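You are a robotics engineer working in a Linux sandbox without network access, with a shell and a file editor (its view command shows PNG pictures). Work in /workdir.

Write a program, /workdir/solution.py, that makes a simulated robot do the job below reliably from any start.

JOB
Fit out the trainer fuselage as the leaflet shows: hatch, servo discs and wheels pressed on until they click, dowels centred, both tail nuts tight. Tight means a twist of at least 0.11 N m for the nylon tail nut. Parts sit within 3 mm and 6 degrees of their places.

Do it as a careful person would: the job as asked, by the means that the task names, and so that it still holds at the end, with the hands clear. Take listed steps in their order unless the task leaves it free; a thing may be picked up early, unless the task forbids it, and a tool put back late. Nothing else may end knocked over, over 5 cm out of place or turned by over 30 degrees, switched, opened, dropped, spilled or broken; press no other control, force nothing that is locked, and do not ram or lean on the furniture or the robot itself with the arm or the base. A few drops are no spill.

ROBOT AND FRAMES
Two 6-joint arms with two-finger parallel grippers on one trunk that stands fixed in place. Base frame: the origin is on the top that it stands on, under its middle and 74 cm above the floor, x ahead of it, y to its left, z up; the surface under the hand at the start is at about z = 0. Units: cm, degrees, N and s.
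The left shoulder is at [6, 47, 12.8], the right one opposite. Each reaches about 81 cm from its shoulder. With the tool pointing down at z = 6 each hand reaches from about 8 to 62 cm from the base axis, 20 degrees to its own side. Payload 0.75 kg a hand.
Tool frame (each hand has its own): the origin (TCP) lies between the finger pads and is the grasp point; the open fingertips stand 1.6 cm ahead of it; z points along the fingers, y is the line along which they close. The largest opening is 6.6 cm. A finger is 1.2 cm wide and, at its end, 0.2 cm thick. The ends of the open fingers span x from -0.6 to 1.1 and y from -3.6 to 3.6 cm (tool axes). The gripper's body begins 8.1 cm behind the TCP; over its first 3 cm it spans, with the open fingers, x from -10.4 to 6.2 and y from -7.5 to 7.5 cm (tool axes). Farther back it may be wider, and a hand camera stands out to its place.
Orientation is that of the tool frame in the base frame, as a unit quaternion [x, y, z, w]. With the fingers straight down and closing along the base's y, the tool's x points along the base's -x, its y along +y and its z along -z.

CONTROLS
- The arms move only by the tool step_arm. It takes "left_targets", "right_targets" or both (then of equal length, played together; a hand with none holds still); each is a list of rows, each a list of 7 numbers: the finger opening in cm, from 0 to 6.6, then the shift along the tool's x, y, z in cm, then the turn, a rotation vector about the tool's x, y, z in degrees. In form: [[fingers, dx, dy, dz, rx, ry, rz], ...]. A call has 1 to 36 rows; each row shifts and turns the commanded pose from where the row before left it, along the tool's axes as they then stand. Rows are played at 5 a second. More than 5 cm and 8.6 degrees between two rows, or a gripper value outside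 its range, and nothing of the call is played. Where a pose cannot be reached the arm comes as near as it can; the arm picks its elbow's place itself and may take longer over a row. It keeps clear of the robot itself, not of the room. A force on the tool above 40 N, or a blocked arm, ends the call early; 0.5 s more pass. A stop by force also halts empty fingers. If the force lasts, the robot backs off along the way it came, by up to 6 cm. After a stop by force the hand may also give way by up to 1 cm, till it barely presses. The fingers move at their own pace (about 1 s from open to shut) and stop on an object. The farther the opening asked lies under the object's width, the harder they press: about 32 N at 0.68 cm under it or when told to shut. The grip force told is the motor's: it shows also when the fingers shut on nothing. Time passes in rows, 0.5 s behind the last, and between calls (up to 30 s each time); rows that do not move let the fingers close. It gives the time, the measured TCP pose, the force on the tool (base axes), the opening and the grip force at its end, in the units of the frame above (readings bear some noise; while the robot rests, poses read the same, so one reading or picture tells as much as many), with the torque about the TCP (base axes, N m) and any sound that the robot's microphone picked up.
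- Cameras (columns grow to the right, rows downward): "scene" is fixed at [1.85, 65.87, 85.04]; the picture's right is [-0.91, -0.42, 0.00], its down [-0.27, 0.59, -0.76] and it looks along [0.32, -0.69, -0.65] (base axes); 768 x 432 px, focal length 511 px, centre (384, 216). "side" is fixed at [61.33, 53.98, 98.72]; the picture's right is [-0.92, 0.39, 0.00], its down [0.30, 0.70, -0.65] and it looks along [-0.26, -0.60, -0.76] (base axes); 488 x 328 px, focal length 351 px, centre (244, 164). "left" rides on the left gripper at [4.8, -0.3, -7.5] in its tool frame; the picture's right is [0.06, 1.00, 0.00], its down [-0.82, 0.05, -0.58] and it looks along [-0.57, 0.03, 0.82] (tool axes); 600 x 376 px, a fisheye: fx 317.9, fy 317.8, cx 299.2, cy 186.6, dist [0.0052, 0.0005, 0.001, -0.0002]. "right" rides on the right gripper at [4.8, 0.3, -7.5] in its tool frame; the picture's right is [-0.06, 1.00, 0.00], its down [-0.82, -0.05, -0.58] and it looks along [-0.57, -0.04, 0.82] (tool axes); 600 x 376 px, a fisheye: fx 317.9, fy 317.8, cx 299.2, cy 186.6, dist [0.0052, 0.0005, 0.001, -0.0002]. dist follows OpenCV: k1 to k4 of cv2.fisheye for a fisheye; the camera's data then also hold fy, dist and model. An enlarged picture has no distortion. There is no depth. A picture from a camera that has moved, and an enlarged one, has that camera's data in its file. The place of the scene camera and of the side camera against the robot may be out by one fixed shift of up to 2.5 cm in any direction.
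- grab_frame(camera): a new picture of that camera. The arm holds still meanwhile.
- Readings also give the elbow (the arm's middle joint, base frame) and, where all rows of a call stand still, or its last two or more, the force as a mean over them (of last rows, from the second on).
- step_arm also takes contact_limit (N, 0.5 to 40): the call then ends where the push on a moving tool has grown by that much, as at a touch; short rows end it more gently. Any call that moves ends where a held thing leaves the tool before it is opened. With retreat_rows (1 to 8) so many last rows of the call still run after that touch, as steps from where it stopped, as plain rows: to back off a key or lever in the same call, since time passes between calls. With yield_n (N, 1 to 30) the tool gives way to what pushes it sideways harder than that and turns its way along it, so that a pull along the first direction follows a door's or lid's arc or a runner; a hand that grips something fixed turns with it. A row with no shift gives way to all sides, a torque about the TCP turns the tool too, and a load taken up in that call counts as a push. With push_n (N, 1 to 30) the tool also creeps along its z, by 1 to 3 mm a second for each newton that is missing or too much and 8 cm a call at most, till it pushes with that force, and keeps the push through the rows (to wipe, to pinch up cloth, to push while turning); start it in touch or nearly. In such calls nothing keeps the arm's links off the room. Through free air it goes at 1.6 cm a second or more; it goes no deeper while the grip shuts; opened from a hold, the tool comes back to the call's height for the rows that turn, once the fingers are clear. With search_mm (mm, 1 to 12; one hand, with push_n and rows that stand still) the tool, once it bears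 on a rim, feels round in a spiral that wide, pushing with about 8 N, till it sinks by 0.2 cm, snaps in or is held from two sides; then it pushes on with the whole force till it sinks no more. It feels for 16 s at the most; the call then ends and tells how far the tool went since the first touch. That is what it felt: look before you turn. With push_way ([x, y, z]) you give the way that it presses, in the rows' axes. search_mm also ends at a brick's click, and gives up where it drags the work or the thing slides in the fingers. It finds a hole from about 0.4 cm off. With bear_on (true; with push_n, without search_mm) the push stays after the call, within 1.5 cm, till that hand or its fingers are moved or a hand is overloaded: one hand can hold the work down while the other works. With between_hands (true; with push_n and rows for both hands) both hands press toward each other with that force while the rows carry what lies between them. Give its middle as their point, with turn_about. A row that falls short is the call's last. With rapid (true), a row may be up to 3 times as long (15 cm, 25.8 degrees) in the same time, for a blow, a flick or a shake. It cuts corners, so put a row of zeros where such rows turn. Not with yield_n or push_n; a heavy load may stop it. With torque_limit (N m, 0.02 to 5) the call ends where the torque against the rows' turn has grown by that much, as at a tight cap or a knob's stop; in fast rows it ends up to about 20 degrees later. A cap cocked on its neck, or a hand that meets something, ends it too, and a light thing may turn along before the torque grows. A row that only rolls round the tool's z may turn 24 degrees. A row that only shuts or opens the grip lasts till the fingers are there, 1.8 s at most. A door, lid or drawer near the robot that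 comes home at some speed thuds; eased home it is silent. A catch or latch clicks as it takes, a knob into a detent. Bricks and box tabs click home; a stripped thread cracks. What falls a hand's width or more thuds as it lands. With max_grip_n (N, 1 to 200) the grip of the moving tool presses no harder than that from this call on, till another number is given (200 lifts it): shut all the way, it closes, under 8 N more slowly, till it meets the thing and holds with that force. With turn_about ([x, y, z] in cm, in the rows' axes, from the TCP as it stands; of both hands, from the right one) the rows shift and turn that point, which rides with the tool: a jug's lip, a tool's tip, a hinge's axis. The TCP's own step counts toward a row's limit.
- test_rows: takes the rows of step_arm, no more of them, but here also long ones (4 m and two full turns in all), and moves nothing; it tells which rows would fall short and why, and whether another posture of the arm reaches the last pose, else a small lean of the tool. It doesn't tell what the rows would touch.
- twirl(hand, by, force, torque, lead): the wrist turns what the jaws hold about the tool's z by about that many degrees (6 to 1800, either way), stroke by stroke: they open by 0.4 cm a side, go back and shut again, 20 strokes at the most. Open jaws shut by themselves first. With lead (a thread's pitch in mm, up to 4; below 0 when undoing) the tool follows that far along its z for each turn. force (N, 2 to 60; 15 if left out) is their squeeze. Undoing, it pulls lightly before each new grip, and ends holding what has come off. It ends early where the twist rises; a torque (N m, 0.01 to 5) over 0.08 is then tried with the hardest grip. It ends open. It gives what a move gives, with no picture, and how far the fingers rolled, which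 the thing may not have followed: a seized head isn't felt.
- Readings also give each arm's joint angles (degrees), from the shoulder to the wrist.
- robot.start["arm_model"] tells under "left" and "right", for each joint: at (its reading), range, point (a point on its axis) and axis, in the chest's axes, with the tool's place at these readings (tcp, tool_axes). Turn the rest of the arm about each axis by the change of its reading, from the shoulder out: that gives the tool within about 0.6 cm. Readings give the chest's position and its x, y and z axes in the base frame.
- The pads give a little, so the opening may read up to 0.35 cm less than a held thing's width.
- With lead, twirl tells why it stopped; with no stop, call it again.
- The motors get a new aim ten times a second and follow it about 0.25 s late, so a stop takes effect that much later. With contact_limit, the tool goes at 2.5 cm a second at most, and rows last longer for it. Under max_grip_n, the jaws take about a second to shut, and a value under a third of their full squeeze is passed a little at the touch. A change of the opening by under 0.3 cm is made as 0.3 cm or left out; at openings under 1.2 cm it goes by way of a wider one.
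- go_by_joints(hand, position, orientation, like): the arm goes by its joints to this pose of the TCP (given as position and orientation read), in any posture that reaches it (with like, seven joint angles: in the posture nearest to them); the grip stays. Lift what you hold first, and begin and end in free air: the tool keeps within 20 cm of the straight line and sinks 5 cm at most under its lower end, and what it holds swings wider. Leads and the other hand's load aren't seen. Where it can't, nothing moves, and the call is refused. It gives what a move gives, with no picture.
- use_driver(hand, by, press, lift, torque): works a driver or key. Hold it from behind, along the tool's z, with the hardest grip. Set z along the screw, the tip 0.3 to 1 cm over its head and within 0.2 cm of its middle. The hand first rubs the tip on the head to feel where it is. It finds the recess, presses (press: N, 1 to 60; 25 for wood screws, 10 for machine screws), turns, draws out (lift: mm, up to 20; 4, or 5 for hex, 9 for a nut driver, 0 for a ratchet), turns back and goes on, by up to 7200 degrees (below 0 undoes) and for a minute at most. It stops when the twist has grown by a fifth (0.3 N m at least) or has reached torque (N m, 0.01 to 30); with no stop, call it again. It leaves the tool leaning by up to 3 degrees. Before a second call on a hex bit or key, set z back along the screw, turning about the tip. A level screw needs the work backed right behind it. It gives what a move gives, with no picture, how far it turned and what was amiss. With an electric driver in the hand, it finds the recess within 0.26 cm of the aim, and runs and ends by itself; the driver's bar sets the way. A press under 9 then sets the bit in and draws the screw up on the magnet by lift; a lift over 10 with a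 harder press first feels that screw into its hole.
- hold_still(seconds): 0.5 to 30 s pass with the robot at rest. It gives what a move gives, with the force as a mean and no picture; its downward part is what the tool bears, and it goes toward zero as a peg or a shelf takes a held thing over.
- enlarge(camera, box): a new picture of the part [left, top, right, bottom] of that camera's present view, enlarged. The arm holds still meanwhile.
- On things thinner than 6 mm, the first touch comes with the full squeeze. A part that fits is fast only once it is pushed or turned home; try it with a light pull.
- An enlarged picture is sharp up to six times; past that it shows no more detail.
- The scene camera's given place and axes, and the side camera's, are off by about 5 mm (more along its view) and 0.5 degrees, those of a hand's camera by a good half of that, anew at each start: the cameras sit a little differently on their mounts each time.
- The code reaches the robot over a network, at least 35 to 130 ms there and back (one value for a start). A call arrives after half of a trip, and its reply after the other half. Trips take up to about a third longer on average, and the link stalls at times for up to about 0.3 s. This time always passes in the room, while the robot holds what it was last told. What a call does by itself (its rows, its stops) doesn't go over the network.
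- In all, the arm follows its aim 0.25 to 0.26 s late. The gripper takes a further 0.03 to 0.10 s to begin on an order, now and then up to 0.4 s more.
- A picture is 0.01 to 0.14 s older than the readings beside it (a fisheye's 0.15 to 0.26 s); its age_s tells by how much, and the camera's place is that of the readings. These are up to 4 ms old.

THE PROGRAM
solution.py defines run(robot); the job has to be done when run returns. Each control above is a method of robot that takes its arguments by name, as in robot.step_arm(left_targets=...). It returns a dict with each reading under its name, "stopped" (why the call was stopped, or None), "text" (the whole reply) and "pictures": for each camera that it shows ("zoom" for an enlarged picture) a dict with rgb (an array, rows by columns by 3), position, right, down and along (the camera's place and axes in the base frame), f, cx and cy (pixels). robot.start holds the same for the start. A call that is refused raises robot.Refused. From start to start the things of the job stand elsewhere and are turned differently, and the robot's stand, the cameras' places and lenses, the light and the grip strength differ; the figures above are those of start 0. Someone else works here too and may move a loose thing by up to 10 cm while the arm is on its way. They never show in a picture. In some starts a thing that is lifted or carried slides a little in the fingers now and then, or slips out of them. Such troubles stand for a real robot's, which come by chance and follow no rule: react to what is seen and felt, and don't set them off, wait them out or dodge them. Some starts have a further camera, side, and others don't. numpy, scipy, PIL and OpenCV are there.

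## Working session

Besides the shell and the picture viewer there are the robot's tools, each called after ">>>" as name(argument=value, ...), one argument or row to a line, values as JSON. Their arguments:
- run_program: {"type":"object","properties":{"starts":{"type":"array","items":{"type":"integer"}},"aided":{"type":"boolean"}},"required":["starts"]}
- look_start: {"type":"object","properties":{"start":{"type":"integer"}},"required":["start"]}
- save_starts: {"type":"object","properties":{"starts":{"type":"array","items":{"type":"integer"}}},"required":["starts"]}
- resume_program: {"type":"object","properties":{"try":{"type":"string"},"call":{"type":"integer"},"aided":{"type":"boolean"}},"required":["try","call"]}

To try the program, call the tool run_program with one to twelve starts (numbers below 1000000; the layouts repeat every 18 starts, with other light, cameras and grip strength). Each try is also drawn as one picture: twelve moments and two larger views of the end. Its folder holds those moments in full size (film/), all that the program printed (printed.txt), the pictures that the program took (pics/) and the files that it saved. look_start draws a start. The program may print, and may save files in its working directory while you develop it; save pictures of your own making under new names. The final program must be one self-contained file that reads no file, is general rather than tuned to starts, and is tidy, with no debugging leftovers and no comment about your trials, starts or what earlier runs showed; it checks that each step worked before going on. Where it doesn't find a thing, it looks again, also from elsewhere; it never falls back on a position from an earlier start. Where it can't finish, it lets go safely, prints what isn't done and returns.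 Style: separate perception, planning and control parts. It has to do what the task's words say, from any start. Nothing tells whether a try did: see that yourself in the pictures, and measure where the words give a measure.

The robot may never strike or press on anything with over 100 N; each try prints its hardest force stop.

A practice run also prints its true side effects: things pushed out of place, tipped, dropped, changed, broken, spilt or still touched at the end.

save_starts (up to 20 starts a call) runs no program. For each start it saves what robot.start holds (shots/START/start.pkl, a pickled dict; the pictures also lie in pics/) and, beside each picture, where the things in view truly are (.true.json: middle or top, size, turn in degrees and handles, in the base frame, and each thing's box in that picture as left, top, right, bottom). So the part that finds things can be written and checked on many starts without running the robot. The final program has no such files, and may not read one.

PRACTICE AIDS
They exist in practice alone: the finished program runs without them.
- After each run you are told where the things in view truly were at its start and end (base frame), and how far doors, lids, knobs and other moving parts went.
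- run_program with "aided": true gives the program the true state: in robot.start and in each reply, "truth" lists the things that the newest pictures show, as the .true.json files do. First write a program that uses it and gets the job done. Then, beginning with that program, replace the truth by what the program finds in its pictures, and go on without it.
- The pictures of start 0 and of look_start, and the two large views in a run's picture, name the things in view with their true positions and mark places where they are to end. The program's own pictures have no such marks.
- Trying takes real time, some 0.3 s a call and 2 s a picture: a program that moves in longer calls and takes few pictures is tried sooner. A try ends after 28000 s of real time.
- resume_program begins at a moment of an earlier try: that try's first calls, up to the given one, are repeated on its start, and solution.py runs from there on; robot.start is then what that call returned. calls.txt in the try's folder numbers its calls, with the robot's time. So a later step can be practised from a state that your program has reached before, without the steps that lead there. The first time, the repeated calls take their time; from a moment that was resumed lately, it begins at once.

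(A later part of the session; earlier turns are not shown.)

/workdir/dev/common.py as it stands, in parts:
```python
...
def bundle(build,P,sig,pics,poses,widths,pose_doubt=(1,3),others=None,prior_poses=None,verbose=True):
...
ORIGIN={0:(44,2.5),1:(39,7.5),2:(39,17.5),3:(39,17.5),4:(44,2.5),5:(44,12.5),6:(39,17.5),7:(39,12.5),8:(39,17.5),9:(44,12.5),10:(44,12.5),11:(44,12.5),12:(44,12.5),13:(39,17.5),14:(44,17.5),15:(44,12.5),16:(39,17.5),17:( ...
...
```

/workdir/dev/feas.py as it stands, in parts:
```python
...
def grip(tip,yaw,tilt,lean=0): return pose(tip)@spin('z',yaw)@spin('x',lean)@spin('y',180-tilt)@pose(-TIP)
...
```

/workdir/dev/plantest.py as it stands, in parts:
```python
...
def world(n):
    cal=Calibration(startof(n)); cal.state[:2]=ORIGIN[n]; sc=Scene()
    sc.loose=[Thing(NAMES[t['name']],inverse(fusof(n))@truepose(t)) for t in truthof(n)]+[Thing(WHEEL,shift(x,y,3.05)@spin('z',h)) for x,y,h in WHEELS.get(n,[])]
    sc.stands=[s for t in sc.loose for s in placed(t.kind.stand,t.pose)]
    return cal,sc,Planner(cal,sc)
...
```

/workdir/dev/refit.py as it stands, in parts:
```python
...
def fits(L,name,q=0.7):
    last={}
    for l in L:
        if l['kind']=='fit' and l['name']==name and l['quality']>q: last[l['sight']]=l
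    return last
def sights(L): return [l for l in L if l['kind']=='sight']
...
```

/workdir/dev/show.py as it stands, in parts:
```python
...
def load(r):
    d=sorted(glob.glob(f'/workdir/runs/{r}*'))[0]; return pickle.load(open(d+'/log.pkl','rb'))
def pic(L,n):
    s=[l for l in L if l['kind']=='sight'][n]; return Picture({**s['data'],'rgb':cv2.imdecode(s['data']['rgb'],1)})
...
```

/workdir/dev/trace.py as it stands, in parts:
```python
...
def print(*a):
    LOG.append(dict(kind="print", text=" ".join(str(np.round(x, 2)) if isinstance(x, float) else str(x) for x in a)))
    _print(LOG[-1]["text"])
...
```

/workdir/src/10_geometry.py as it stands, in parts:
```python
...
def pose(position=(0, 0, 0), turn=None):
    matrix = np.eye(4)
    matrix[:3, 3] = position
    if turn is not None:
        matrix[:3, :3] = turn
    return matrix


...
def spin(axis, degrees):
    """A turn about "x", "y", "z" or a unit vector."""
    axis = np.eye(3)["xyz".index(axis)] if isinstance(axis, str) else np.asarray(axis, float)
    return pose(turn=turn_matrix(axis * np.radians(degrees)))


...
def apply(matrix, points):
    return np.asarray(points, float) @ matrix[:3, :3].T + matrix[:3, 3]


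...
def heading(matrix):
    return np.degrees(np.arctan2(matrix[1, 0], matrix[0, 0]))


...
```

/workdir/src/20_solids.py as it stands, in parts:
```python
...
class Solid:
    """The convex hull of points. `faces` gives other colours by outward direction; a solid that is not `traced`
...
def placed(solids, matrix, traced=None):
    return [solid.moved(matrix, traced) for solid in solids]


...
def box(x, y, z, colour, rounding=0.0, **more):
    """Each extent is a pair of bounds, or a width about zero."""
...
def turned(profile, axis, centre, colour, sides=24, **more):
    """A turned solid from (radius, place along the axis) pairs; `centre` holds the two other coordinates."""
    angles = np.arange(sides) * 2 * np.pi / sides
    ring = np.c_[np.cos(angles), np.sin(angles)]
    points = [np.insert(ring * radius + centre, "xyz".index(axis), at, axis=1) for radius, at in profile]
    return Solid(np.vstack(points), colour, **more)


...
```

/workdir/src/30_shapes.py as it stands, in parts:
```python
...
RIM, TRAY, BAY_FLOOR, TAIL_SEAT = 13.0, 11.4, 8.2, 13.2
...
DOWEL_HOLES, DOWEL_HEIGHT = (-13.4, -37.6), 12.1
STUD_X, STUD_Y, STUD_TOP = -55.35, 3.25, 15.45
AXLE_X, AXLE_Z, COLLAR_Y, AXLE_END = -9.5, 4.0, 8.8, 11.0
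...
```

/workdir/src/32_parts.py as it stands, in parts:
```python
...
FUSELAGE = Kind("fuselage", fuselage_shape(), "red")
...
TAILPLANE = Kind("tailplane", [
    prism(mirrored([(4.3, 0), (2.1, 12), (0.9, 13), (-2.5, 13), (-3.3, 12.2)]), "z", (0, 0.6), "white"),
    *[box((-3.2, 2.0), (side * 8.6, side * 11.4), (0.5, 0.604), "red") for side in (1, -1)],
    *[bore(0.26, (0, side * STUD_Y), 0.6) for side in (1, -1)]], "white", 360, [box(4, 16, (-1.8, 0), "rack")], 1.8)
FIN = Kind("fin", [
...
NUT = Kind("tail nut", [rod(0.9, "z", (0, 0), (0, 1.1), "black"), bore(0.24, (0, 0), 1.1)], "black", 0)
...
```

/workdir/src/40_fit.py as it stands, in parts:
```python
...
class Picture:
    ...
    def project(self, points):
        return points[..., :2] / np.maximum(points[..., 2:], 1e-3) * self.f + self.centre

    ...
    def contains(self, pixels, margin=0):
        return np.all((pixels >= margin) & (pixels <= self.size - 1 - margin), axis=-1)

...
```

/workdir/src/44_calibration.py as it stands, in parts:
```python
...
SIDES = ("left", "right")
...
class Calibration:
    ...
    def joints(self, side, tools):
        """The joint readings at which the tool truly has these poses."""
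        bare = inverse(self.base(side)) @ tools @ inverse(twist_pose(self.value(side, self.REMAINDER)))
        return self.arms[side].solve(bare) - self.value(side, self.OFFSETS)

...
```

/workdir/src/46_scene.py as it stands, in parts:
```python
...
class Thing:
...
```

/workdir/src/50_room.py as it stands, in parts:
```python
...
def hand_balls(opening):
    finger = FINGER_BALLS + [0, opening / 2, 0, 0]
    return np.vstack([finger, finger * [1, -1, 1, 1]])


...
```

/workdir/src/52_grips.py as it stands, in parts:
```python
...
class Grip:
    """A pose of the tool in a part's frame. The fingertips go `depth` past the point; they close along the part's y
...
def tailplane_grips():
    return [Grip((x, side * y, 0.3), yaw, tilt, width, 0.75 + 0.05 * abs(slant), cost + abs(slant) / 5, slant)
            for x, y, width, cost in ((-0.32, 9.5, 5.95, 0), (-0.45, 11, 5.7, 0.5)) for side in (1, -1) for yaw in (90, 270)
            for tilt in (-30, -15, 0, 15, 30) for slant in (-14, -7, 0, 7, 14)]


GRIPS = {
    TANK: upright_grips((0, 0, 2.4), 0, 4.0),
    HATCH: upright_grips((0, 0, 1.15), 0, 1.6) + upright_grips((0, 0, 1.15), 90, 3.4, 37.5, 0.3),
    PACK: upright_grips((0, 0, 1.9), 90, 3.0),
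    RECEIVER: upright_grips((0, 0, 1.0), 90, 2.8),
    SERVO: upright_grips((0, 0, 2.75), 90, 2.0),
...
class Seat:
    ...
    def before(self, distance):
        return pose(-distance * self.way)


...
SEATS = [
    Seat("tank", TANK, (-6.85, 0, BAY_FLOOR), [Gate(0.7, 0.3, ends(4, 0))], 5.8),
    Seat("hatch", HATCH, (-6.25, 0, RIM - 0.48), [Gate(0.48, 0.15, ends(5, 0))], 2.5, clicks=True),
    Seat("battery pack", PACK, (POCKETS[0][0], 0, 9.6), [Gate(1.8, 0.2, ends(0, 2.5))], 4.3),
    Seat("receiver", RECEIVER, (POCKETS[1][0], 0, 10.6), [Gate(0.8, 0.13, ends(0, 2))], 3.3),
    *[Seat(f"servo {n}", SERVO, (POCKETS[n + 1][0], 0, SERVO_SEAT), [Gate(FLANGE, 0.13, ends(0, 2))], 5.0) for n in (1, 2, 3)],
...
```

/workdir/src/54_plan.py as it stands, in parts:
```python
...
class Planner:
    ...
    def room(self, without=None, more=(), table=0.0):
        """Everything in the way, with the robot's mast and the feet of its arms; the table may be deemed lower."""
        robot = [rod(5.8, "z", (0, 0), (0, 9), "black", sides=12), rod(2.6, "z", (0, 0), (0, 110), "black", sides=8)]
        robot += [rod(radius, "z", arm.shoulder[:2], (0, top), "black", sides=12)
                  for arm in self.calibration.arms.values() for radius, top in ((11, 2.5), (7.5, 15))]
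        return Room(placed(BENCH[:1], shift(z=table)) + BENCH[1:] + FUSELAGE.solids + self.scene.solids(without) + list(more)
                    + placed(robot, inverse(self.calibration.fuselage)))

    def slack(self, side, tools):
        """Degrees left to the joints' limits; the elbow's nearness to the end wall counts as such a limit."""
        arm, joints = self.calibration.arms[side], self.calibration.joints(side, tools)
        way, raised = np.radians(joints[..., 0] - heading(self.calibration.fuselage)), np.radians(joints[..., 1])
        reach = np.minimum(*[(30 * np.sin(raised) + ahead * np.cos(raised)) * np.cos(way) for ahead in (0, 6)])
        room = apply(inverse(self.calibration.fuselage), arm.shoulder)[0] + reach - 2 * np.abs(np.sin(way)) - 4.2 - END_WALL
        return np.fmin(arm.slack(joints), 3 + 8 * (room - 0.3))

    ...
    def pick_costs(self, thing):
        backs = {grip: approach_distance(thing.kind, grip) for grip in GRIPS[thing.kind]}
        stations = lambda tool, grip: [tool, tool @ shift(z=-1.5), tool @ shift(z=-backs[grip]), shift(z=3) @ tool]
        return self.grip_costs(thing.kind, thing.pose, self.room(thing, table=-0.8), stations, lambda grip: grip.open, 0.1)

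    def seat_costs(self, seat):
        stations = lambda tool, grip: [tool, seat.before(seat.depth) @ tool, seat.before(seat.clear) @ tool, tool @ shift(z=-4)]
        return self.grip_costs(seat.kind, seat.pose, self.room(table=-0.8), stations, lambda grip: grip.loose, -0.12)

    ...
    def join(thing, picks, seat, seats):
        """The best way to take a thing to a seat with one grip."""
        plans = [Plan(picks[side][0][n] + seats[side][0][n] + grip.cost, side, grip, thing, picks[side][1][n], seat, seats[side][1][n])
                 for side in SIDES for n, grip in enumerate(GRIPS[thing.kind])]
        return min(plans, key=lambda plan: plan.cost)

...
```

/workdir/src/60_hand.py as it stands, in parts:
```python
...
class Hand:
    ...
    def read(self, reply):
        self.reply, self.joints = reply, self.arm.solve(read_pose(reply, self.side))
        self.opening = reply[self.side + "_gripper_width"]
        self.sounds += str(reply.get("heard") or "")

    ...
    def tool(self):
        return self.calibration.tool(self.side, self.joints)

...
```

View /workdir/v/a.png

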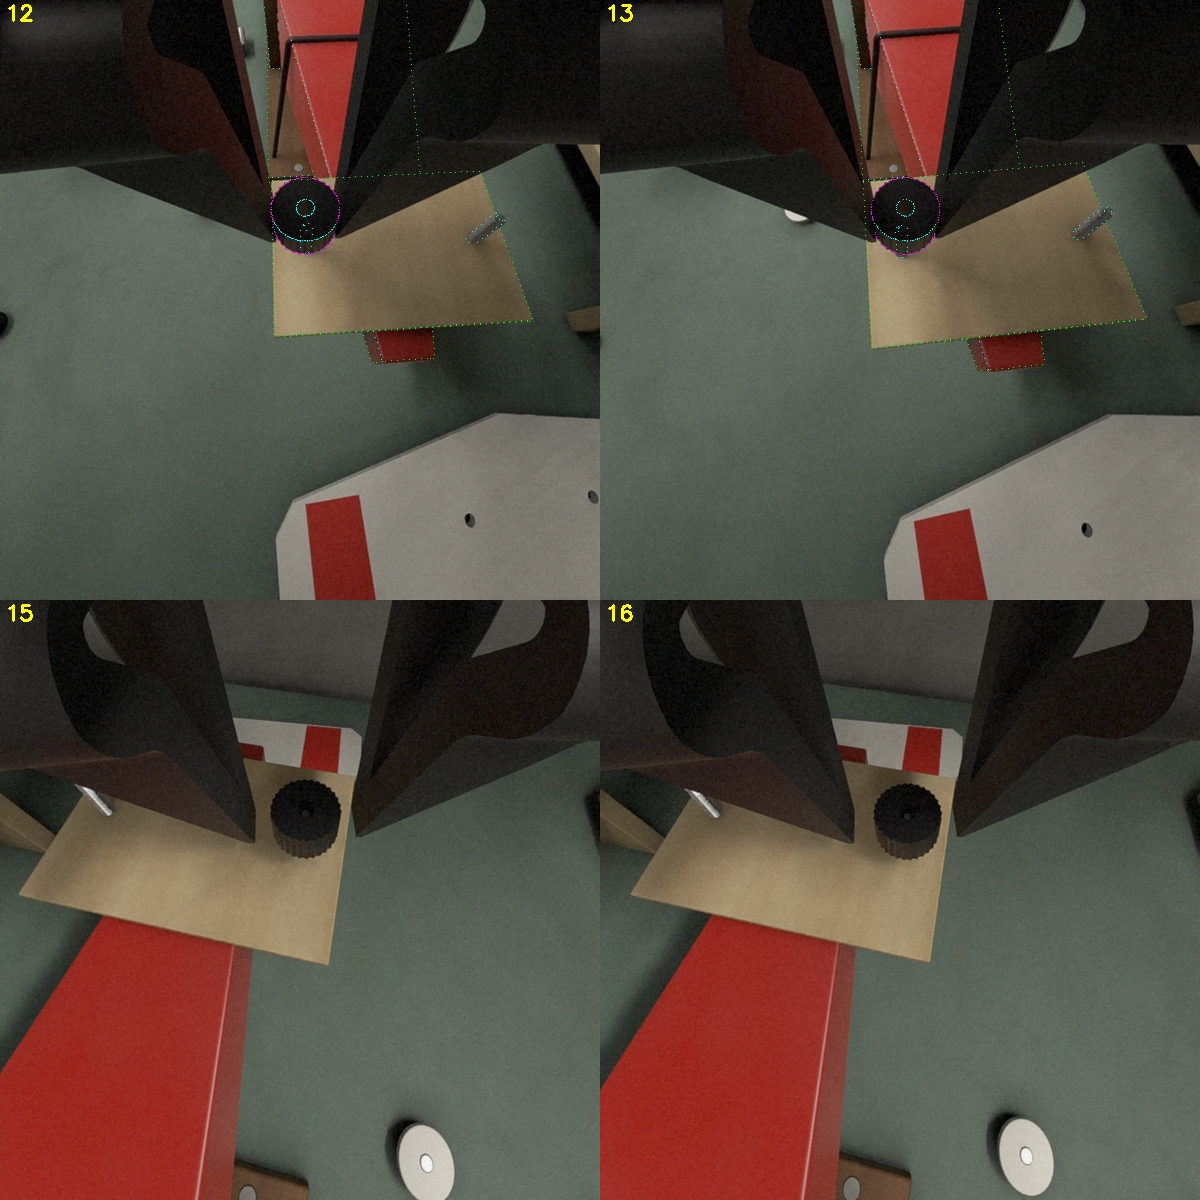

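```bash
cd /workdir && python - <<'E'
import re
p='src/32_parts.py'; s=open(p).read()
s=s.replace("[(4.3, 0), (2.1, 12), (0.9, 13), (-2.5, 13), (-3.3, 12.2)]","[(4.0, 0), (1.8, 12), (0.6, 13), (-2.8, 13), (-3.6, 12.2)]").replace("box((-3.2, 2.0), (side * 8.6","box((-3.5, 1.7), (side * 8.6")
s=s.replace('"white", 360, [box(4, 16, (-1.8, 0), "rack")], 1.8)','"white", 360, [box(4, 16, (-1.8, 0), "rack")], 1.8)')
open(p,'w').write(s)
p='src/52_grips.py'; s=open(p).read()
s=s.replace("((-0.32, 9.5, 5.95, 0), (-0.45, 11, 5.7, 0.5))","((-0.62, 9.5, 5.95, 0), (-0.75, 11, 5.7, 0.5))")
open(p,'w').write(s)
p='src/30_shapes.py'; s=open(p).read()
s=s.replace("-55.35, 3.25, 15.45","-55.35, 3.3, 15.45")
open(p,'w').write(s)
E
cat > dev/refit2.py <<'E'
exec(open('/workdir/dev/refit.py').read().split("if __name__=='__main__':\n    L=load('023")[0])
pics=[];poses=[];oth=[];pri=[]
for r in ['023_start3']+[r for r in sorted(os.listdir('/workdir/runs')) if r.startswith('020')]:
    L=load(r); F=fits(L,'fuselage',.7); S=sights(L); N=fits(L,'tail nut',.6)
    for n,l in F.items():
        c=apply(l['pose'],[STUD_X,0,14]); p=pic(L,n)
        if np.linalg.norm(c)<30 and p.contains(p.project(c),30):
            pics.append(p); poses.append(l['pose']); oth.append(placed(NUT.solids,N[n]['pose']) if n in N else []); print(r,n,np.linalg.norm(c).round(1))
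def build(P):
    s=[x for x in FUSELAGE.solids if x.points[:,0].max()>-39.5 and x.points[:,0].min()>-50]
    s+=[Solid([(x, side * y, z) for x, y, heights in ((-39, 4, (6, RIM)), (P.tx, P.ty, (P.tz, P.sz0))) for side in (1, -1) for z in heights], "red"),
        box((P.s0,P.s1),2*P.sy,(P.sz0,P.sz1),'ply')]
    s+=[turned([(P.r,P.sz1),(P.r,P.top-.15),(P.r2,P.top)],'z',(P.x,side*P.y),'steel',sides=12) for side in(1,-1)]
    return s
P=dict(tx=-59.3,ty=.9,tz=11,sz0=12.92,sz1=13.2,s0=-58.35,s1=-52.35,sy=4.52,r=.2,r2=.11,top=15.45,x=-55.35,y=3.3)
bundle(build,P,{'*':.1},pics,poses,(3,2,1.5,1),pose_doubt=(.1,.3),others=oth)
E
OMP_NUM_THREADS=1 python dev/refit2.py; cat dev/nutfeas.py dev/plantest.py
```

```text
023_start3 9 29.3
023_start3 10 25.7
023_start3 12 13.7
023_start3 13 12.9
023_start3 14 14.4
020_start13 1 29.6
020_start13 9 28.8
020_start13 10 25.4
020_start14 1 30.0
020_start14 9 29.3
020_start14 10 25.7
020_start2 9 29.6
020_start2 10 26.0
020_start3 9 29.3
020_start3 10 25.7
020_start3 12 13.7
020_start3 13 12.7
020_start5 10 25.3
quality [0.74 0.93 0.69 0.65 0.77 0.87 0.73 0.92 0.82 0.72 0.93 0.69 0.89 0.75 0.91 0.67 0.65 0.93]
tx=-59.331, ty=0.872, tz=10.931(±0.03), sz0=13.181(±0.02), sz1=13.281, s0=-58.329, s1=-52.333, sy=4.509, r=0.195, r2=0.177, top=15.423(±0.03), x=-55.349, y=3.305
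exec(open('/workdir/dev/plantest.py').read().split("if __name__")[0])
for n in (0,1,6,14):
    cal,sc,pl=world(n); sc.loose=[]; sc.fitted=[Thing(s.kind,s.pose) for s in SEATS[:14]]; room=pl.room()
    for seat in SEATS[14:16]:
      out=[]
      for tilt in (-40,-30,-20,-10,0,10,20,30,40):
        g=Grip((0,0,0.3+0.5*abs(np.sin(np.radians(tilt)))),0,tilt,1.8); A=np.arange(-180,180,5.); ok=[]
        for a in A:
            T=seat.pose@spin('z',a)@g.tool; q=cal.joints('right',T)
            ok.append(cal.arms['right'].slack(q)>3 and pl.gap(room,'right',q,hand_balls(2.6),1)>0.15)
        ok=np.array(ok); runs=[]; 
        for i in np.nonzero(ok&~np.roll(ok,1))[0]:
            k=0
            while ok[(i+k+1)%72]: k+=1
            if k>=4: runs.append(f'{A[i]:.0f}+{5*k}')
        out.append(f"{tilt}:{','.join(runs)}")
      print(ORIGIN[n],seat.name,' '.join(out),flush=True)
exec(open('/workdir/dev/common.py').read())
KN={k.name:k for k in KIT}
WHEELS={0:[(13,26,22),(21,29,22)],1:[(5,26,23),(13,29,23)],2:[(12,18,37),(19,24,37)],3:[(14,27,-21),(6,30,-21)],4:[(16,26,153),(24,22,153)],5:[(7,28,29),(14,32,29)],9:[(13,20,21),(21,24,21)],10:[(7,30,-4),(15.6,29.4,-4)],11:[(12,15,5),(21,16,5)],13:[(13,18,-12),(21,16,-12)],14:[(14,18,10),(23,19,10)]}
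def world(n):
    cal=Calibration(startof(n)); cal.state[:2]=ORIGIN[n]; sc=Scene()
    sc.loose=[Thing(NAMES[t['name']],inverse(fusof(n))@truepose(t)) for t in truthof(n)]+[Thing(WHEEL,shift(x,y,3.05)@spin('z',h)) for x,y,h in WHEELS.get(n,[])]
    sc.stands=[s for t in sc.loose for s in placed(t.kind.stand,t.pose)]
    return cal,sc,Planner(cal,sc)
def tilt(T): return np.degrees(np.arccos(-T[2,2]))
if __name__=='__main__':
  for n in map(int,sys.argv[1:]):
    cal,sc,pl=world(n); o=[]; t0=time.time(); tr=0
    for seat in SEATS:
        for k in range(3):
            things=[t for t in sc.loose if t.kind is seat.kind]
            if not things: break
            try: p=pl.choose(things,seat)
            except Trouble as e: o.append(seat.name+' NONE'); break
            T=p.seated@p.grip.tool; t1=time.time()
            try: r=pl.route(p.side,cal.joints(p.side,shift(z=2.5)@p.pick()),cal.joints(p.side,p.seat.before(p.seat.clear)@T),np.vstack([hand_balls(p.grip.width),moved_balls(inverse(p.grip.tool),SKINS[seat.kind])]),p.thing)
            except Trouble: o.append('NOROUTE')
            tr+=time.time()-t1
            o.append(f"{seat.name[:2]}{'' if p.seat is seat else '>'}{p.side[0].upper()}{tilt(T):.0f}:{p.cost:.0f}"); p.thing.pose=p.seated
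            if p.seat is seat: sc.loose.remove(p.thing); sc.fitted.append(p.thing); break
    print(n,ORIGIN[n],' '.join(o),f'{time.time()-t0:.0f}s/{tr:.0f}s',flush=True)
```

```bash
cd /workdir && cat > dev/nutmap.py <<'E'
exec(open('/workdir/dev/plantest.py').read().split("if __name__")[0])
for n in map(int,sys.argv[1:]):
    cal,sc,pl=world(n); sc.loose=[]; sc.fitted=[Thing(s.kind,s.pose) for s in SEATS[:14]]; room=pl.room()
    print(ORIGIN[n], 'yaw -180..170'); 
    for tilt in range(-55,56,10):
        row=[]
        for seat in SEATS[14:16]:
            g=Grip((0,0,0.2+0.5*abs(np.sin(np.radians(tilt)))),0,tilt,1.8); o=''
            for a in np.arange(-180,180,7.5):
                T=seat.pose@spin('z',a)@g.tool; q=cal.joints('right',T); sl=pl.slack('right',T)
                gap=pl.gap(room,'right',q,hand_balls(2.6),1) if sl>2 else 0
                o+='.' if sl<=2 else 'x' if gap<.0 else '+' if gap<.2 else '#'
            row.append(o)
        print(f'{tilt:4d}',*row)
E
OMP_NUM_THREADS=1 python dev/nutmap.py 0 1 6 14 5
```

```text
(44, 2.5) yaw -180..170
 -55 xxxxxx..........xxxxxxxxxx########..#######xxxxx xxxx...............xx##xxxxxxxxxxx...xxxxxxxxxxx
 -45 xxxxxxxxx....xxxxxxxxxxxx+###################xxx xxxx##...........xxx###+xxxxxxxxxxx.xxxxxxxxxxxx
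 -35 xxxxxxxxxxxxxxxxxxxxxxxxxxx########.#########xxx xxxx#####.....xxxxx###xxxxxxxxxxxxx.xxxxxxxxxxxx
 -25 xxxxxxxxxxxxxxxxxxxxxxxxxxxx#######.#######+xxxx xxxxx+###xxxxxxxx####xxxxxxxxxxxxxx.xxxxxxxxxxxx
 -15 xxxxxxxxxxxxxxxxxxxxxxxxxxxxxxxxxxx.xxxx+xxxxxxx xxxxxxxx+xxxxxxxxxxxxxxxxxxxxxxxxxx.xxxxxxxxxxxx
  -5 xxxxxxxxxxxxxxxxxxxxxxxxxxxxxxxxxx..xxxxxxxxxxxx xxxxxxxxxxxxxxxxxxxxxxxxxxxxxxxxxxx.xxxxxxxxxxxx
   5 xxxxxxxxxx++++xxxxxxxxxxxxxxxxxxxx..xxxxxxxxxxxx xxxxxxxxxxxxxxxxxxxxxxxxxxxxxxxxxx..+++xxxxxxxxx
  15 xxxxxxx+++++++++xxxxxxxxxxxxxxxxxx..xxxxxxxxxxxx xxxxxxxxxxxxxxxxxxxxxxxxxxxxxxxxx+..++++++xxxxxx
  25 xxxxx++++++++++++++xxxxxxxxxxxxxxx..xxxxxxxxxxxx xxxxxxxxxxxxxxxxxxxxxxxxxxxxxx++++..++++++++xxxx
  35 xxx++++++++++++++++++xxxxxxxxxxxxx..xxxxxxxxxxxx xxxxxxxxxxxxxxxxxxxxxxxxxxxx+++++.....++++++++xx
  45 xx++++++++++++++++++++xxxxxxxxxxx....xxxxxxxxxxx xxxxxxxxxxxxxxxxxxxxxxxxxxx+++...........x+++++x
  55 x+++++++++..+++++++xxxxxxxxxxx...........xxxxxxx xxxxxxxxxx...xxxxxxxxxxxxxxx...............x++++
(39, 7.5) yaw -180..170
 -55 xxxxxxxxxx.....xxxxxxxxxxx##########.######xxxxx xxxxxx#...........xxx##xxxxxxxxxxxx...xxxxxxxxxx
 -45 xxxxxxxxxxxxxxxxxxxxxxxxx+###################xxx xxxx#####......xxxxx###+xxxxxxxxxxxx.xxxxxxxxxxx
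 -35 xxxxxxxxxxxxxxxxxxxxxxxxxxx#########.########xxx xxxx#####xxxxxxxxxx###xxxxxxxxxxxxxx.xxxxxxxxxxx
 -25 xxxxxxxxxxxxxxxxxxxxxxxxxxxx########.######+xxxx xxxxx+###xxxxxxxx####xxxxxxxxxxxxxxx.xxxxxxxxxxx
 -15 xxxxxxxxxxxxxxxxxxxxxxxxxxxxxxxxxxxx.xxx+xxxxxxx xxxxxxxx+xxxxxxxxxxxxxxxxxxxxxxxxxxx.xxxxxxxxxxx
  -5 xxxxxxxxxxxxxxxxxxxxxxxxxxxxxxxxxxx..xxxxxxxxxxx xxxxxxxxxxxxxxxxxxxxxxxxxxxxxxxxxxx..xxxxxxxxxxx
   5 xxxxxxxxxx++++xxxxxxxxxxxxxxxxxxxxx..xxxxxxxxxxx xxxxxxxxxxxxxxxxxxxxxxxxxxxxxxxxxxx..++xxxxxxxxx
  15 xxxxxxx+++++++++xxxxxxxxxxxxxxxxxxx..xxxxxxxxxxx xxxxxxxxxxxxxxxxxxxxxxxxxxxxxxxxx++..+++++xxxxxx
  25 xxxxx++++++++++++++xxxxxxxxxxxxxxxx...xxxxxxxxxx xxxxxxxxxxxxxxxxxxxxxxxxxxxxxx+++++..+++++++xxxx
  35 xxx++++++++++++++++++xxxxxxxxxxxxxx...xxxxxxxxxx xxxxxxxxxxxxxxxxxxxxxxxxxxxx+++++++..+++++++++xx
  45 xx++++++++++++++++++++xxxxxxxxxxxxx...xxxxxxxxxx xxxxxxxxxxxxxxxxxxxxxxxxxxx++++++......xxx+++++x
  55 x+++++++++++.++++++xxxxxxxxxxxxxx......xxxxxxxxx xxxxxxxxxxx...xxxxxxxxxxxxxxxx+...........xx++++
(39, 17.5) yaw -180..170
 -55 xxxxxxxxxxx.......xxxxxxxx#######.......###xxxxx xxxxxx##............x##xxxxxxxxxxxxxx...xxxxxxxx
 -45 xxxxxxxxxxxxxxxxxxxxxxxxx+######......#######xxx xxxx#####xx.......xx###+xxxxxxxxxxxxxx.xxxxxxxxx
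 -35 xxxxxxxxxxxxxxxxxxxxxxxxxxx######......######xxx xxxx#####xxxxxxxxxx###xxxxxxxxxxxxxxxx.xxxxxxxxx
 -25 xxxxxxxxxxxxxxxxxxxxxxxxxxxx##########.####+xxxx xxxxx+###xxxxxxxx####xxxxxxxxxxxxxxxxx.xxxxxxxxx
 -15 xxxxxxxxxxxxxxxxxxxxxxxxxxxxxxxxxxxxxx.x+xxxxxxx xxxxxxxx+xxxxxxxxxxxxxxxxxxxxxxxxxxxxx.xxxxxxxxx
  -5 xxxxxxxxxxxxxxxxxxxxxxxxxxxxxxxxxxxxxx..xxxxxxxx xxxxxxxxxxxxxxxxxxxxxxxxxxxxxxxxxxxxxx.xxxxxxxxx
   5 xxxxxxxxxx++++xxxxxxxxxxxxxxxxxxxxxxxx..xxxxxxxx xxxxxxxxxxxxxxxxxxxxxxxxxxxxxxxxxxx++..xxxxxxxxx
  15 xxxxxxx+++++++++xxxxxxxxxxxxxxxxxxxxxx..xxxxxxxx xxxxxxxxxxxxxxxxxxxxxxxxxxxxxxxxx++++..+++xxxxxx
  25 xxxxx++++++++++++++xxxxxxxxxxxxxxxxxxx..xxxxxxxx xxxxxxxxxxxxxxxxxxxxxxxxxxxxxx+++++++...++++xxxx
  35 xxx++++++....++++++++xxxxxxxxxxxxxxxxx..xxxxxxxx xxxxxxxxxxxxxxxxxxxxxxxxxxxx+++++++++..+++++++xx
  45 xx++++++......++++++++xxxxxxxxxxxxxxxx..xxxxxxxx xxxxxxxxxxxxxxxxxxxxxxxxxxx++++++xx.......+++++x
  55 x++++++++.......+++xxxxxxxxxxxxxxxx.......xxxxxx xxxxxxxxxxxxx...xxxxxxxxxxxxxx++............++++
(44, 17.5) yaw -180..170
 -55 xxxxxxxxx...........xxxxxx###########...###xxxxx xxxxxx#..............##xxxxxxxxxxxxxx...xxxxxxxx
 -45 xxxxxxxxxxxx.....xxxxxxxx+############.######xxx xxxx####............###+xxxxxxxxxxxxxxxxxxxxxxxx
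 -35 xxxxxxxxxxxxxxxxxxxxxxxxxxx###########.######xxx xxxx#####xx......xx###xxxxxxxxxxxxxxxx.xxxxxxxxx
 -25 xxxxxxxxxxxxxxxxxxxxxxxxxxxx##########.####+xxxx xxxxx+###xxxxxxxx####xxxxxxxxxxxxxxxxx.xxxxxxxxx
 -15 xxxxxxxxxxxxxxxxxxxxxxxxxxxxxxxxxxxxxx.x+xxxxxxx xxxxxxxx+xxxxxxxxxxxxxxxxxxxxxxxxxxxx..xxxxxxxxx
  -5 xxxxxxxxxxxxxxxxxxxxxxxxxxxxxxxxxxxxxx.xxxxxxxxx xxxxxxxxxxxxxxxxxxxxxxxxxxxxxxxxxxxxx..xxxxxxxxx
   5 xxxxxxxxxx++++xxxxxxxxxxxxxxxxxxxxxxx..xxxxxxxxx xxxxxxxxxxxxxxxxxxxxxxxxxxxxxxxxxxx++..xxxxxxxxx
  15 xxxxxxx+++++++++xxxxxxxxxxxxxxxxxxxxx...xxxxxxxx xxxxxxxxxxxxxxxxxxxxxxxxxxxxxxxxx++++..+++xxxxxx
  25 xxxxx++++++++++++++xxxxxxxxxxxxxxxxxx...xxxxxxxx xxxxxxxxxxxxxxxxxxxxxxxxxxxxxx+++++++..+++++xxxx
  35 xxx++++++++++++++++++xxxxxxxxxxxxxxxx...xxxxxxxx xxxxxxxxxxxxxxxxxxxxxxxxxxxx+++++++......+++++xx
  45 xx++++++++++++++++++++xxxxxxxxxxxxxx.....xxxxxxx xxxxxxxxxxxxxxxxxxxxxxxxxxx+++++............+++x
  55 x++++++++++++...+++xxxxxxxxxxxxxx...........xxxx xxxxxxxxxxxxx...xxxxxxxxxxxxxx+..............+++
(44, 12.5) yaw -180..170
 -55 xxxxxxxx...........xxxxxxx##########...####xxxxx xxxxxx..............x##xxxxxxxxxxxxx...xxxxxxxxx
 -45 xxxxxxxxxxxx...xxxxxxxxxx+###########.#######xxx xxxx####...........x###+xxxxxxxxxxxxxxxxxxxxxxxx
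 -35 xxxxxxxxxxxxxxxxxxxxxxxxxxx##########.#######xxx xxxx#####xx.....xxx###xxxxxxxxxxxxxxx.xxxxxxxxxx
 -25 xxxxxxxxxxxxxxxxxxxxxxxxxxxx#########.#####+xxxx xxxxx+###xxxxxxxx####xxxxxxxxxxxxxxxx.xxxxxxxxxx
 -15 xxxxxxxxxxxxxxxxxxxxxxxxxxxxxxxxxxxxx.xx+xxxxxxx xxxxxxxx+xxxxxxxxxxxxxxxxxxxxxxxxxxxx.xxxxxxxxxx
  -5 xxxxxxxxxxxxxxxxxxxxxxxxxxxxxxxxxxxxx.xxxxxxxxxx xxxxxxxxxxxxxxxxxxxxxxxxxxxxxxxxxxxx..xxxxxxxxxx
   5 xxxxxxxxxx++++xxxxxxxxxxxxxxxxxxxxxx..xxxxxxxxxx xxxxxxxxxxxxxxxxxxxxxxxxxxxxxxxxxxx+..+xxxxxxxxx
  15 xxxxxxx+++++++++xxxxxxxxxxxxxxxxxxxx...xxxxxxxxx xxxxxxxxxxxxxxxxxxxxxxxxxxxxxxxxx+++..++++xxxxxx
  25 xxxxx++++++++++++++xxxxxxxxxxxxxxxxx...xxxxxxxxx xxxxxxxxxxxxxxxxxxxxxxxxxxxxxx++++++..++++++xxxx
  35 xxx++++++++++++++++++xxxxxxxxxxxxxxx...xxxxxxxxx xxxxxxxxxxxxxxxxxxxxxxxxxxxx+++++++....+++++++xx
  45 xx++++++++++++++++++++xxxxxxxxxxxxxx...xxxxxxxxx xxxxxxxxxxxxxxxxxxxxxxxxxxx+++++...........++++x
  55 x+++++++++++...++++xxxxxxxxxxxxx...........xxxxx xxxxxxxxxxxx...xxxxxxxxxxxxxxx..............++++
```

```bash
cd /workdir && cat > dev/tp.py <<'E'
exec(open('/workdir/dev/plantest.py').read().split("if __name__")[0])
for n in range(18):
    cal,sc,pl=world(n)
    for seat in SEATS[12:14]:
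        t=[t for t in sc.loose if t.kind is seat.kind][0]; P=pl.pick_costs(t); S=pl.seat_costs(seat); G=GRIPS[seat.kind]
        p=pl.join(t,P,seat,S)
        print(n,ORIGIN[n] if seat is SEATS[12] else '',seat.name,t.pose[:2,3].round(0),round(heading(t.pose)),'cost %.1f'%p.cost,p.side,'at',apply(p.grip.tool,[.3,0,1.6]).round(1),'z',p.grip.tool[:3,2].round(2),'x',p.grip.tool[:3,0].round(1),'picks',[int(np.isfinite(P[s][0]).sum()) for s in SIDES],'seats',int(np.isfinite(S['right'][0]).sum()),flush=True)
        sc.loose.remove(t); t.pose=seat.pose; sc.fitted.append(t)
E
OMP_NUM_THREADS=1 python dev/tp.py
```

```text
0 (44, 2.5) tailplane [-68.  19.] -10 cost 0.4 right at [-0.6  9.7 -0.4] z [ 0.    0.26 -0.97] x [0.  1.  0.3] picks [0, 60] seats 120
0  fin [ 15. -17.] -32 cost inf left at [-0.5  0.   4.4] z [-0.71  0.   -0.71] x [-0.7  0.   0.7] picks [2, 0] seats 25
1 (39, 7.5) tailplane [-71.  15.] 6 cost inf left at [-0.3  8.8 -0.9] z [ 0.21 -0.5  -0.84] x [-0.1 -0.9  0.5] picks [0, 0] seats 113
1  fin [ 10. -18.] 4 cost inf left at [-0.5  0.   4.4] z [-0.71  0.   -0.71] x [-0.7  0.   0.7] picks [8, 0] seats 23
2 (39, 17.5) tailplane [-70.   5.] -3 cost 4.0 right at [-1.   9.9 -1.1] z [-0.23  0.26 -0.94] x [0.1 1.  0.3] picks [0, 7] seats 98
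2  fin [  7. -10.] 10 cost inf left at [-0.5  0.   4.4] z [-0.71  0.   -0.71] x [-0.7  0.   0.7] picks [1, 0] seats 23
3 (39, 17.5) tailplane [-66.  -8.] 4 cost 1.8 right at [-0.5 -9.8 -0.8] z [ 0.12 -0.26 -0.96] x [ 0.   1.  -0.3] picks [0, 21] seats 98
3  fin [20.  1.] 34 cost inf left at [-0.5  0.   4.4] z [-0.71  0.   -0.71] x [-0.7  0.   0.7] picks [18, 0] seats 23
4 (44, 2.5) tailplane [-65.  17.] -7 cost 0.4 right at [-0.6  9.7 -0.4] z [ 0.    0.26 -0.97] x [0.  1.  0.3] picks [0, 102] seats 120
4  fin [  6. -17.] -21 cost inf left at [-0.5  0.   4.4] z [-0.71  0.   -0.71] x [-0.7  0.   0.7] picks [0, 0] seats 25
5 (44, 12.5) tailplane [-65.  15.] 2 cost 0.9 right at [-0.6 -9.7 -0.4] z [-0.   -0.26 -0.97] x [ 0.   1.  -0.3] picks [0, 44] seats 104
5  fin [ 13. -14.] -3 cost inf left at [-0.5  0.   4.4] z [-0.71  0.   -0.71] x [-0.7  0.   0.7] picks [9, 0] seats 25
6 (39, 17.5) tailplane [-71.   5.] -6 cost inf left at [-0.3  8.8 -0.9] z [ 0.21 -0.5  -0.84] x [-0.1 -0.9  0.5] picks [0, 0] seats 98
6  fin [  9. -14.] 37 cost inf left at [-0.5  0.   4.4] z [-0.71  0.   -0.71] x [-0.7  0.   0.7] picks [3, 0] seats 23
7 (39, 12.5) tailplane [-67.  -2.] -21 cost 1.8 right at [-0.8 10.8 -0.4] z [-0.   -0.26 -0.97] x [ 0.   1.  -0.3] picks [0, 27] seats 103
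7  fin [  6. -13.] 14 cost inf left at [-0.5  0.   4.4] z [-0.71  0.   -0.71] x [-0.7  0.   0.7] picks [0, 0] seats 25
8 (39, 17.5) tailplane [-69.   8.] -6 cost 4.0 right at [-1.   9.9 -1.1] z [-0.23  0.26 -0.94] x [0.1 1.  0.3] picks [0, 10] seats 98
8  fin [20. -4.] -3 cost inf left at [-0.5  0.   4.4] z [-0.71  0.   -0.71] x [-0.7  0.   0.7] picks [20, 0] seats 23
9 (44, 12.5) tailplane [-70.  -4.] 0 cost inf left at [-0.3  8.8 -0.9] z [ 0.21 -0.5  -0.84] x [-0.1 -0.9  0.5] picks [0, 0] seats 104
9  fin [ 18. -16.] -21 cost inf left at [-0.5  0.   4.4] z [-0.71  0.   -0.71] x [-0.7  0.   0.7] picks [2, 0] seats 25
10 (44, 12.5) tailplane [-65.  -3.] -6 cost 1.3 right at [-0.6  9.3 -0.4] z [-0.   -0.26 -0.97] x [ 0.   1.  -0.3] picks [0, 44] seats 104
10  fin [12. -0.] -25 cost inf left at [-0.5  0.   4.4] z [-0.71  0.   -0.71] x [-0.7  0.   0.7] picks [12, 0] seats 25
11 (44, 12.5) tailplane [-61.   3.] -24 cost 0.7 right at [-0.6  9.3 -0.4] z [-0.   -0.26 -0.97] x [ 0.   1.  -0.3] picks [0, 73] seats 104
11  fin [ 10. -10.] 2 cost inf left at [-0.5  0.   4.4] z [-0.71  0.   -0.71] x [-0.7  0.   0.7] picks [12, 0] seats 25
12 (44, 12.5) tailplane [-63.  -2.] -3 cost 0.6 right at [-0.8 11.  -0.4] z [-0. -0. -1.] x [ 0.  1. -0.] picks [0, 37] seats 104
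12  fin [ 14. -11.] -1 cost inf left at [-0.5  0.   4.4] z [-0.71  0.   -0.71] x [-0.7  0.   0.7] picks [14, 0] seats 25
13 (39, 17.5) tailplane [-68.  -2.] -32 cost 12.7 right at [-0.4 10.6 -1.1] z [ 0.23 -0.26 -0.94] x [-0.1 -1.   0.3] picks [0, 7] seats 98
13  fin [ 12. -16.] 4 cost inf left at [-0.5  0.   4.4] z [-0.71  0.   -0.71] x [-0.7  0.   0.7] picks [15, 0] seats 23
14 (44, 17.5) tailplane [-69.  -1.] -15 cost 0.2 right at [-0.6  9.5 -0.4] z [-0. -0. -1.] x [ 0.  1. -0.] picks [0, 38] seats 112
14  fin [  9. -12.] 7 cost inf left at [-0.5  0.   4.4] z [-0.71  0.   -0.71] x [-0.7  0.   0.7] picks [8, 0] seats 24
15 (44, 12.5) tailplane [-65.  -3.] 30 cost 1.8 right at [-0.7  9.8 -0.8] z [-0.12  0.26 -0.96] x [0.  1.  0.3] picks [0, 11] seats 104
15  fin [ 11. -17.] 6 cost inf left at [-0.5  0.   4.4] z [-0.71  0.   -0.71] x [-0.7  0.   0.7] picks [7, 0] seats 25
16 (39, 17.5) tailplane [-65.  -7.] 11 cost 1.7 right at [-0.8 11.  -0.4] z [-0. -0. -1.] x [ 0.  1. -0.] picks [0, 16] seats 98
16  fin [13. -9.] 21 cost inf left at [-0.5  0.   4.4] z [-0.71  0.   -0.71] x [-0.7  0.   0.7] picks [17, 0] seats 23
17 (44, 12.5) tailplane [-64.  -2.] -21 cost 0.2 right at [-0.6 -9.7 -0.4] z [-0.   -0.26 -0.97] x [ 0.   1.  -0.3] picks [0, 38] seats 104
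17  fin [  9. -14.] 21 cost inf left at [-0.5  0.   4.4] z [-0.71  0.   -0.71] x [-0.7  0.   0.7] picks [8, 0] seats 25
```

```bash
cd /workdir && cat > dev/wheelmap.py <<'E'
exec(open('/workdir/dev/plantest.py').read().split("if __name__")[0])
for n in map(int,sys.argv[1:]):
    cal,sc,pl=world(n); sc.loose=[]; sc.stands=[]; sc.fitted=[Thing(s.kind,s.pose) for s in SEATS[:14]]; room=pl.room(); seat=SEATS[17]
    print(ORIGIN[n],cal.arms['left'].lengths,'roll -72..72 | left flip0, left flip1, right flip0, right flip1')
    for tilt in range(-20,25,4):
        row=[]
        for side in SIDES:
          for flip in (0,180):
            o=''
            for a in (np.arange(0,73,3) if side=='left' else np.arange(-72,1,3)):
                T0=seat.pose@spin('y',a)@spin('z',flip)@Grip((0,0,0),90,tilt*(1 if flip else -1),5.5,1.0).tool
                Ts=np.array([T0,seat.before(2.6)@T0]); sl=pl.slack(side,Ts).min()
                gap=min(pl.gap(room,side,cal.joints(side,T),hand_balls(6.0),1) for T in Ts) if sl>-8 else 0
                o+='.' if sl<=-8 else 'x' if gap<-.4 else ',' if sl<3 else '-' if gap<0 else '+' if gap<.3 else '#'
            row.append(o)
        print(f'{tilt:4d}',*row,T0[1,2].round(2))
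E
OMP_NUM_THREADS=1 python dev/wheelmap.py 0 5 14 1
```

```text
(44, 2.5) [30.59 30.   19.97] roll -72..72 | left flip0, left flip1, right flip0, right flip1
 -20 ......................... ......................... ......................... ......................... 0.34
 -16 ......................... ......................... xxxxxx................... xxxx..................... 0.28
 -12 ......................... ......................... xxxxxxxxxx............... xxxxxxxxx................ 0.21
  -8 ......................... ......................... xxxxxxxxxxxxx............ xxxxxxxxxxxx............. 0.14
  -4 ......................... ......................... xxxxxxxxxxxxxxx.......... xxxxxxxxxxxxxx........... 0.07
   0 ......................... ......................... xxxxxxxxxxxxxxxxx........ xxxxxxxxxxxxxxxxx........ -0.0
   4 .....................xxxx ......................xxx xxxxxxxxxxxxxxxxxxx...... xxxxxxxxxxxxxxxxxxx...... -0.07
   8 ..................xxxxxxx ...................xxxxxx xxxxxxxxxxxxxxxxxxxxx.... xxxxxxxxxxxxxxxxxxxx..... -0.14
  12 ................xxxxxxxxx .................xxxxxxxx xxxxxxxxxxxxxxxxxxxxxxx.. xxxxxxxxxxxxxxxxxxxxxx... -0.21
  16 ..............xxxxxxxxxxx ...............xxxxxxxxxx xxxxxxxxxxxxxxxxxxxxxxxx. xxxxxxxxxxxxxxxxxxxxxxxx. -0.28
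  20 .............xxxxxxxxxxxx ..............xxxxxxxxxxx xxxxxxxxxxxxxxxxxxxxxxxxx xxxxxxxxxxxxxxxxxxxxxxxxx -0.34
  24 ............xxxxxxxxxxxx. ............xxxxxxxxxxxx. ..xxxxxxxxxxxxxxxxxxxxxxx ..xxxxxxxxxxxxxxxxxxxxxxx -0.41
(44, 12.5) [30.59 30.   19.97] roll -72..72 | left flip0, left flip1, right flip0, right flip1
 -20 ......................... ......................... ......................... ......................... 0.34
 -16 ......................... ......................... ......................... ......................... 0.28
 -12 ....................xxxxx .......................xx ......................... ......................... 0.21
  -8 ................xxxxxxxxx .................,,,,xxxx ......................... ......................... 0.14
  -4 .............xxxxxxxxxxxx ..............,-----xxxxx xxxx..................... xx....................... 0.07
   0 ...........xxxxxxxxxxxxxx ............xxxxxxxxxxxxx xxxxxxx.................. xxxxxx................... -0.0
   4 .........xxxxxxxxxxxxxxxx ..........xxxxxxxxxxxxxxx xxxxxxxxxx............... xxxxxxxxx................ -0.07
   8 ........xxxxxxxxxxxxxxxxx ........xx----xxxxxxxxxxx xxxxxxxxxxxx............. xxxxxxxxxxx.............. -0.14
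  12 ......xxxxxxxxxxxxxxxxxxx .......xxxxxxxxxxxxxxxxxx xxxxxxxxxxxxx............ xxxxxxxxxxxxx............ -0.21
  16 ....xxxxxxxxxxxxxxxxxxxxx .....xxxxxxxxxxxxxxxxxxxx xxxxxxxxxxxxxxx.......... xxxxxxxxxxxxxx........... -0.28
  20 ...xxxxxxxxxxxxxxxxxxxxxx ....xxxxxxxxxxxxxxxxxxxxx xxxxxxxxxxxxxxxx......... xxxxxxxxxxxxxxxx......... -0.34
  24 ..xxxxxxxxxxxxxxxxxxxxx.. ..xxxxxxxxxxxxxxxxxxxxx.. ..xxxxxxxxxxxxxxx........ ..xxxxxxxxxxxxxxx........ -0.41
(44, 17.5) [30.59 30.   19.97] roll -72..72 | left flip0, left flip1, right flip0, right flip1
 -20 ......................... ......................... ......................... ......................... 0.34
 -16 .................xxxxxxxx ....................,,xxx ......................... ......................... 0.28
 -12 ..............xxxxxxxxxxx ...............,,#---xxxx ......................... ......................... 0.21
  -8 ...........xxxxxxxxxxxxxx ............,#####---xxxx ......................... ......................... 0.14
  -4 .........xxxxxxxxxxxxxxxx ..........,---------xxxxx ......................... ......................... 0.07
   0 .......xxxxxxxxxxxxxxxxxx .......xxxxxxxxxxxxxxxxxx ......................... ......................... -0.0
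   4 .....xxxxxxxxxxxxxxxxxxxx ......xxxxxxxxxxxxxxxxxxx xx....................... ......................... -0.07
   8 ...xxxxxxxxxxxxxxxxxxxxxx ....xxxxxx----xxxxxxxxxxx xxxxxx................... xxxx..................... -0.14
  12 .xxxxxxxxxxxxxxxxxxxxxxxx ..xxxxxxxxxxxxxxxxxxxxxxx xxxxxxxx................. xxxxxxx.................. -0.21
  16 xxxxxxxxxxxxxxxxxxxxxxxxx xxxxxxxxxxxxxxxxxxxxxxxxx xxxxxxxxx................ xxxxxxxxx................ -0.28
  20 xxxxxxxxxxxxxxxxxxxxxxxxx xxxxxxxxxxxxxxxxxxxxxxxxx xxxxxxxxxxx.............. xxxxxxxxxx............... -0.34
  24 xxxxxxxxxxxxxxxxxxxxxxx.. xxxxxxxxxxxxxxxxxxxxxxx.. .xxxxxxxxxxx............. .xxxxxxxxxx.............. -0.41
(39, 7.5) [30.59 30.   19.98] roll -72..72 | left flip0, left flip1, right flip0, right flip1
 -20 .......................xx ......................... xxxxxxxxx................ xxxxxxx.................. 0.34
 -16 ..................xxxxxxx ....................,,xxx xxxxxxxxxxx.............. xxxxxxxxxx............... 0.28
 -12 ...............xxxxxxxxxx .................,---xxxx xxxxxxxxxxxxxx........... xxxxxxxxxxxxx............ 0.21
  -8 .............xxxxxxxxxxxx ..............,###---xxxx xxxxxxxxxxxxxxxx......... xxxxxxxxxxxxxxx.......... 0.14
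  -4 ...........xxxxxxxxxxxxxx ............,-------xxxxx xxxxxxxxxxxxxxxxx........ xxxxxxxxxxxxxxxxx........ 0.07
   0 ..........xxxxxxxxxxxxxxx ..........xxxxxxxxxxxxxxx xxxxxxxxxxxxxxxxxxx...... xxxxxxxxxxxxxxxxxx....... -0.0
   4 ........xxxxxxxxxxxxxxxxx .........xxxxxxxxxxxxxxxx xxxxxxxxxxxxxxxxxxxx..... xxxxxxxxxxxxxxxxxxxx..... -0.07
   8 .......xxxxxxxxxxxxxxxxxx .......xxx----xxxxxxxxxxx xxxxxxxxxxxxxxxxxxxxxx... xxxxxxxxxxxxxxxxxxxxx.... -0.14
  12 ......xxxxxxxxxxxxxxxxxxx ......xxxxxxxxxxxxxxxxxxx xxxxxxxxxxxxxxxxxxxxxxx.. xxxxxxxxxxxxxxxxxxxxxx... -0.21
  16 .....xxxxxxxxxxxxxxxxxxx. .....xxxxxxxxxxxxxxxxxxx. .xxxxxxxxxxxxxxxxxxxxxxx. .xxxxxxxxxxxxxxxxxxxxxxx. -0.28
  20 ...xxxxxxxxxxxxxxxxxxx... ....xxxxxxxxxxxxxxxxxx... ...xxxxxxxxxxxxxxxxxxxxxx ...xxxxxxxxxxxxxxxxxxxxxx -0.34
  24 ..xxxxxxxxxxxxxxxxxx..... ...xxxxxxxxxxxxxxxxxx.... .....xxxxxxxxxxxxxxxxxxxx .....xxxxxxxxxxxxxxxxxxxx -0.41
```

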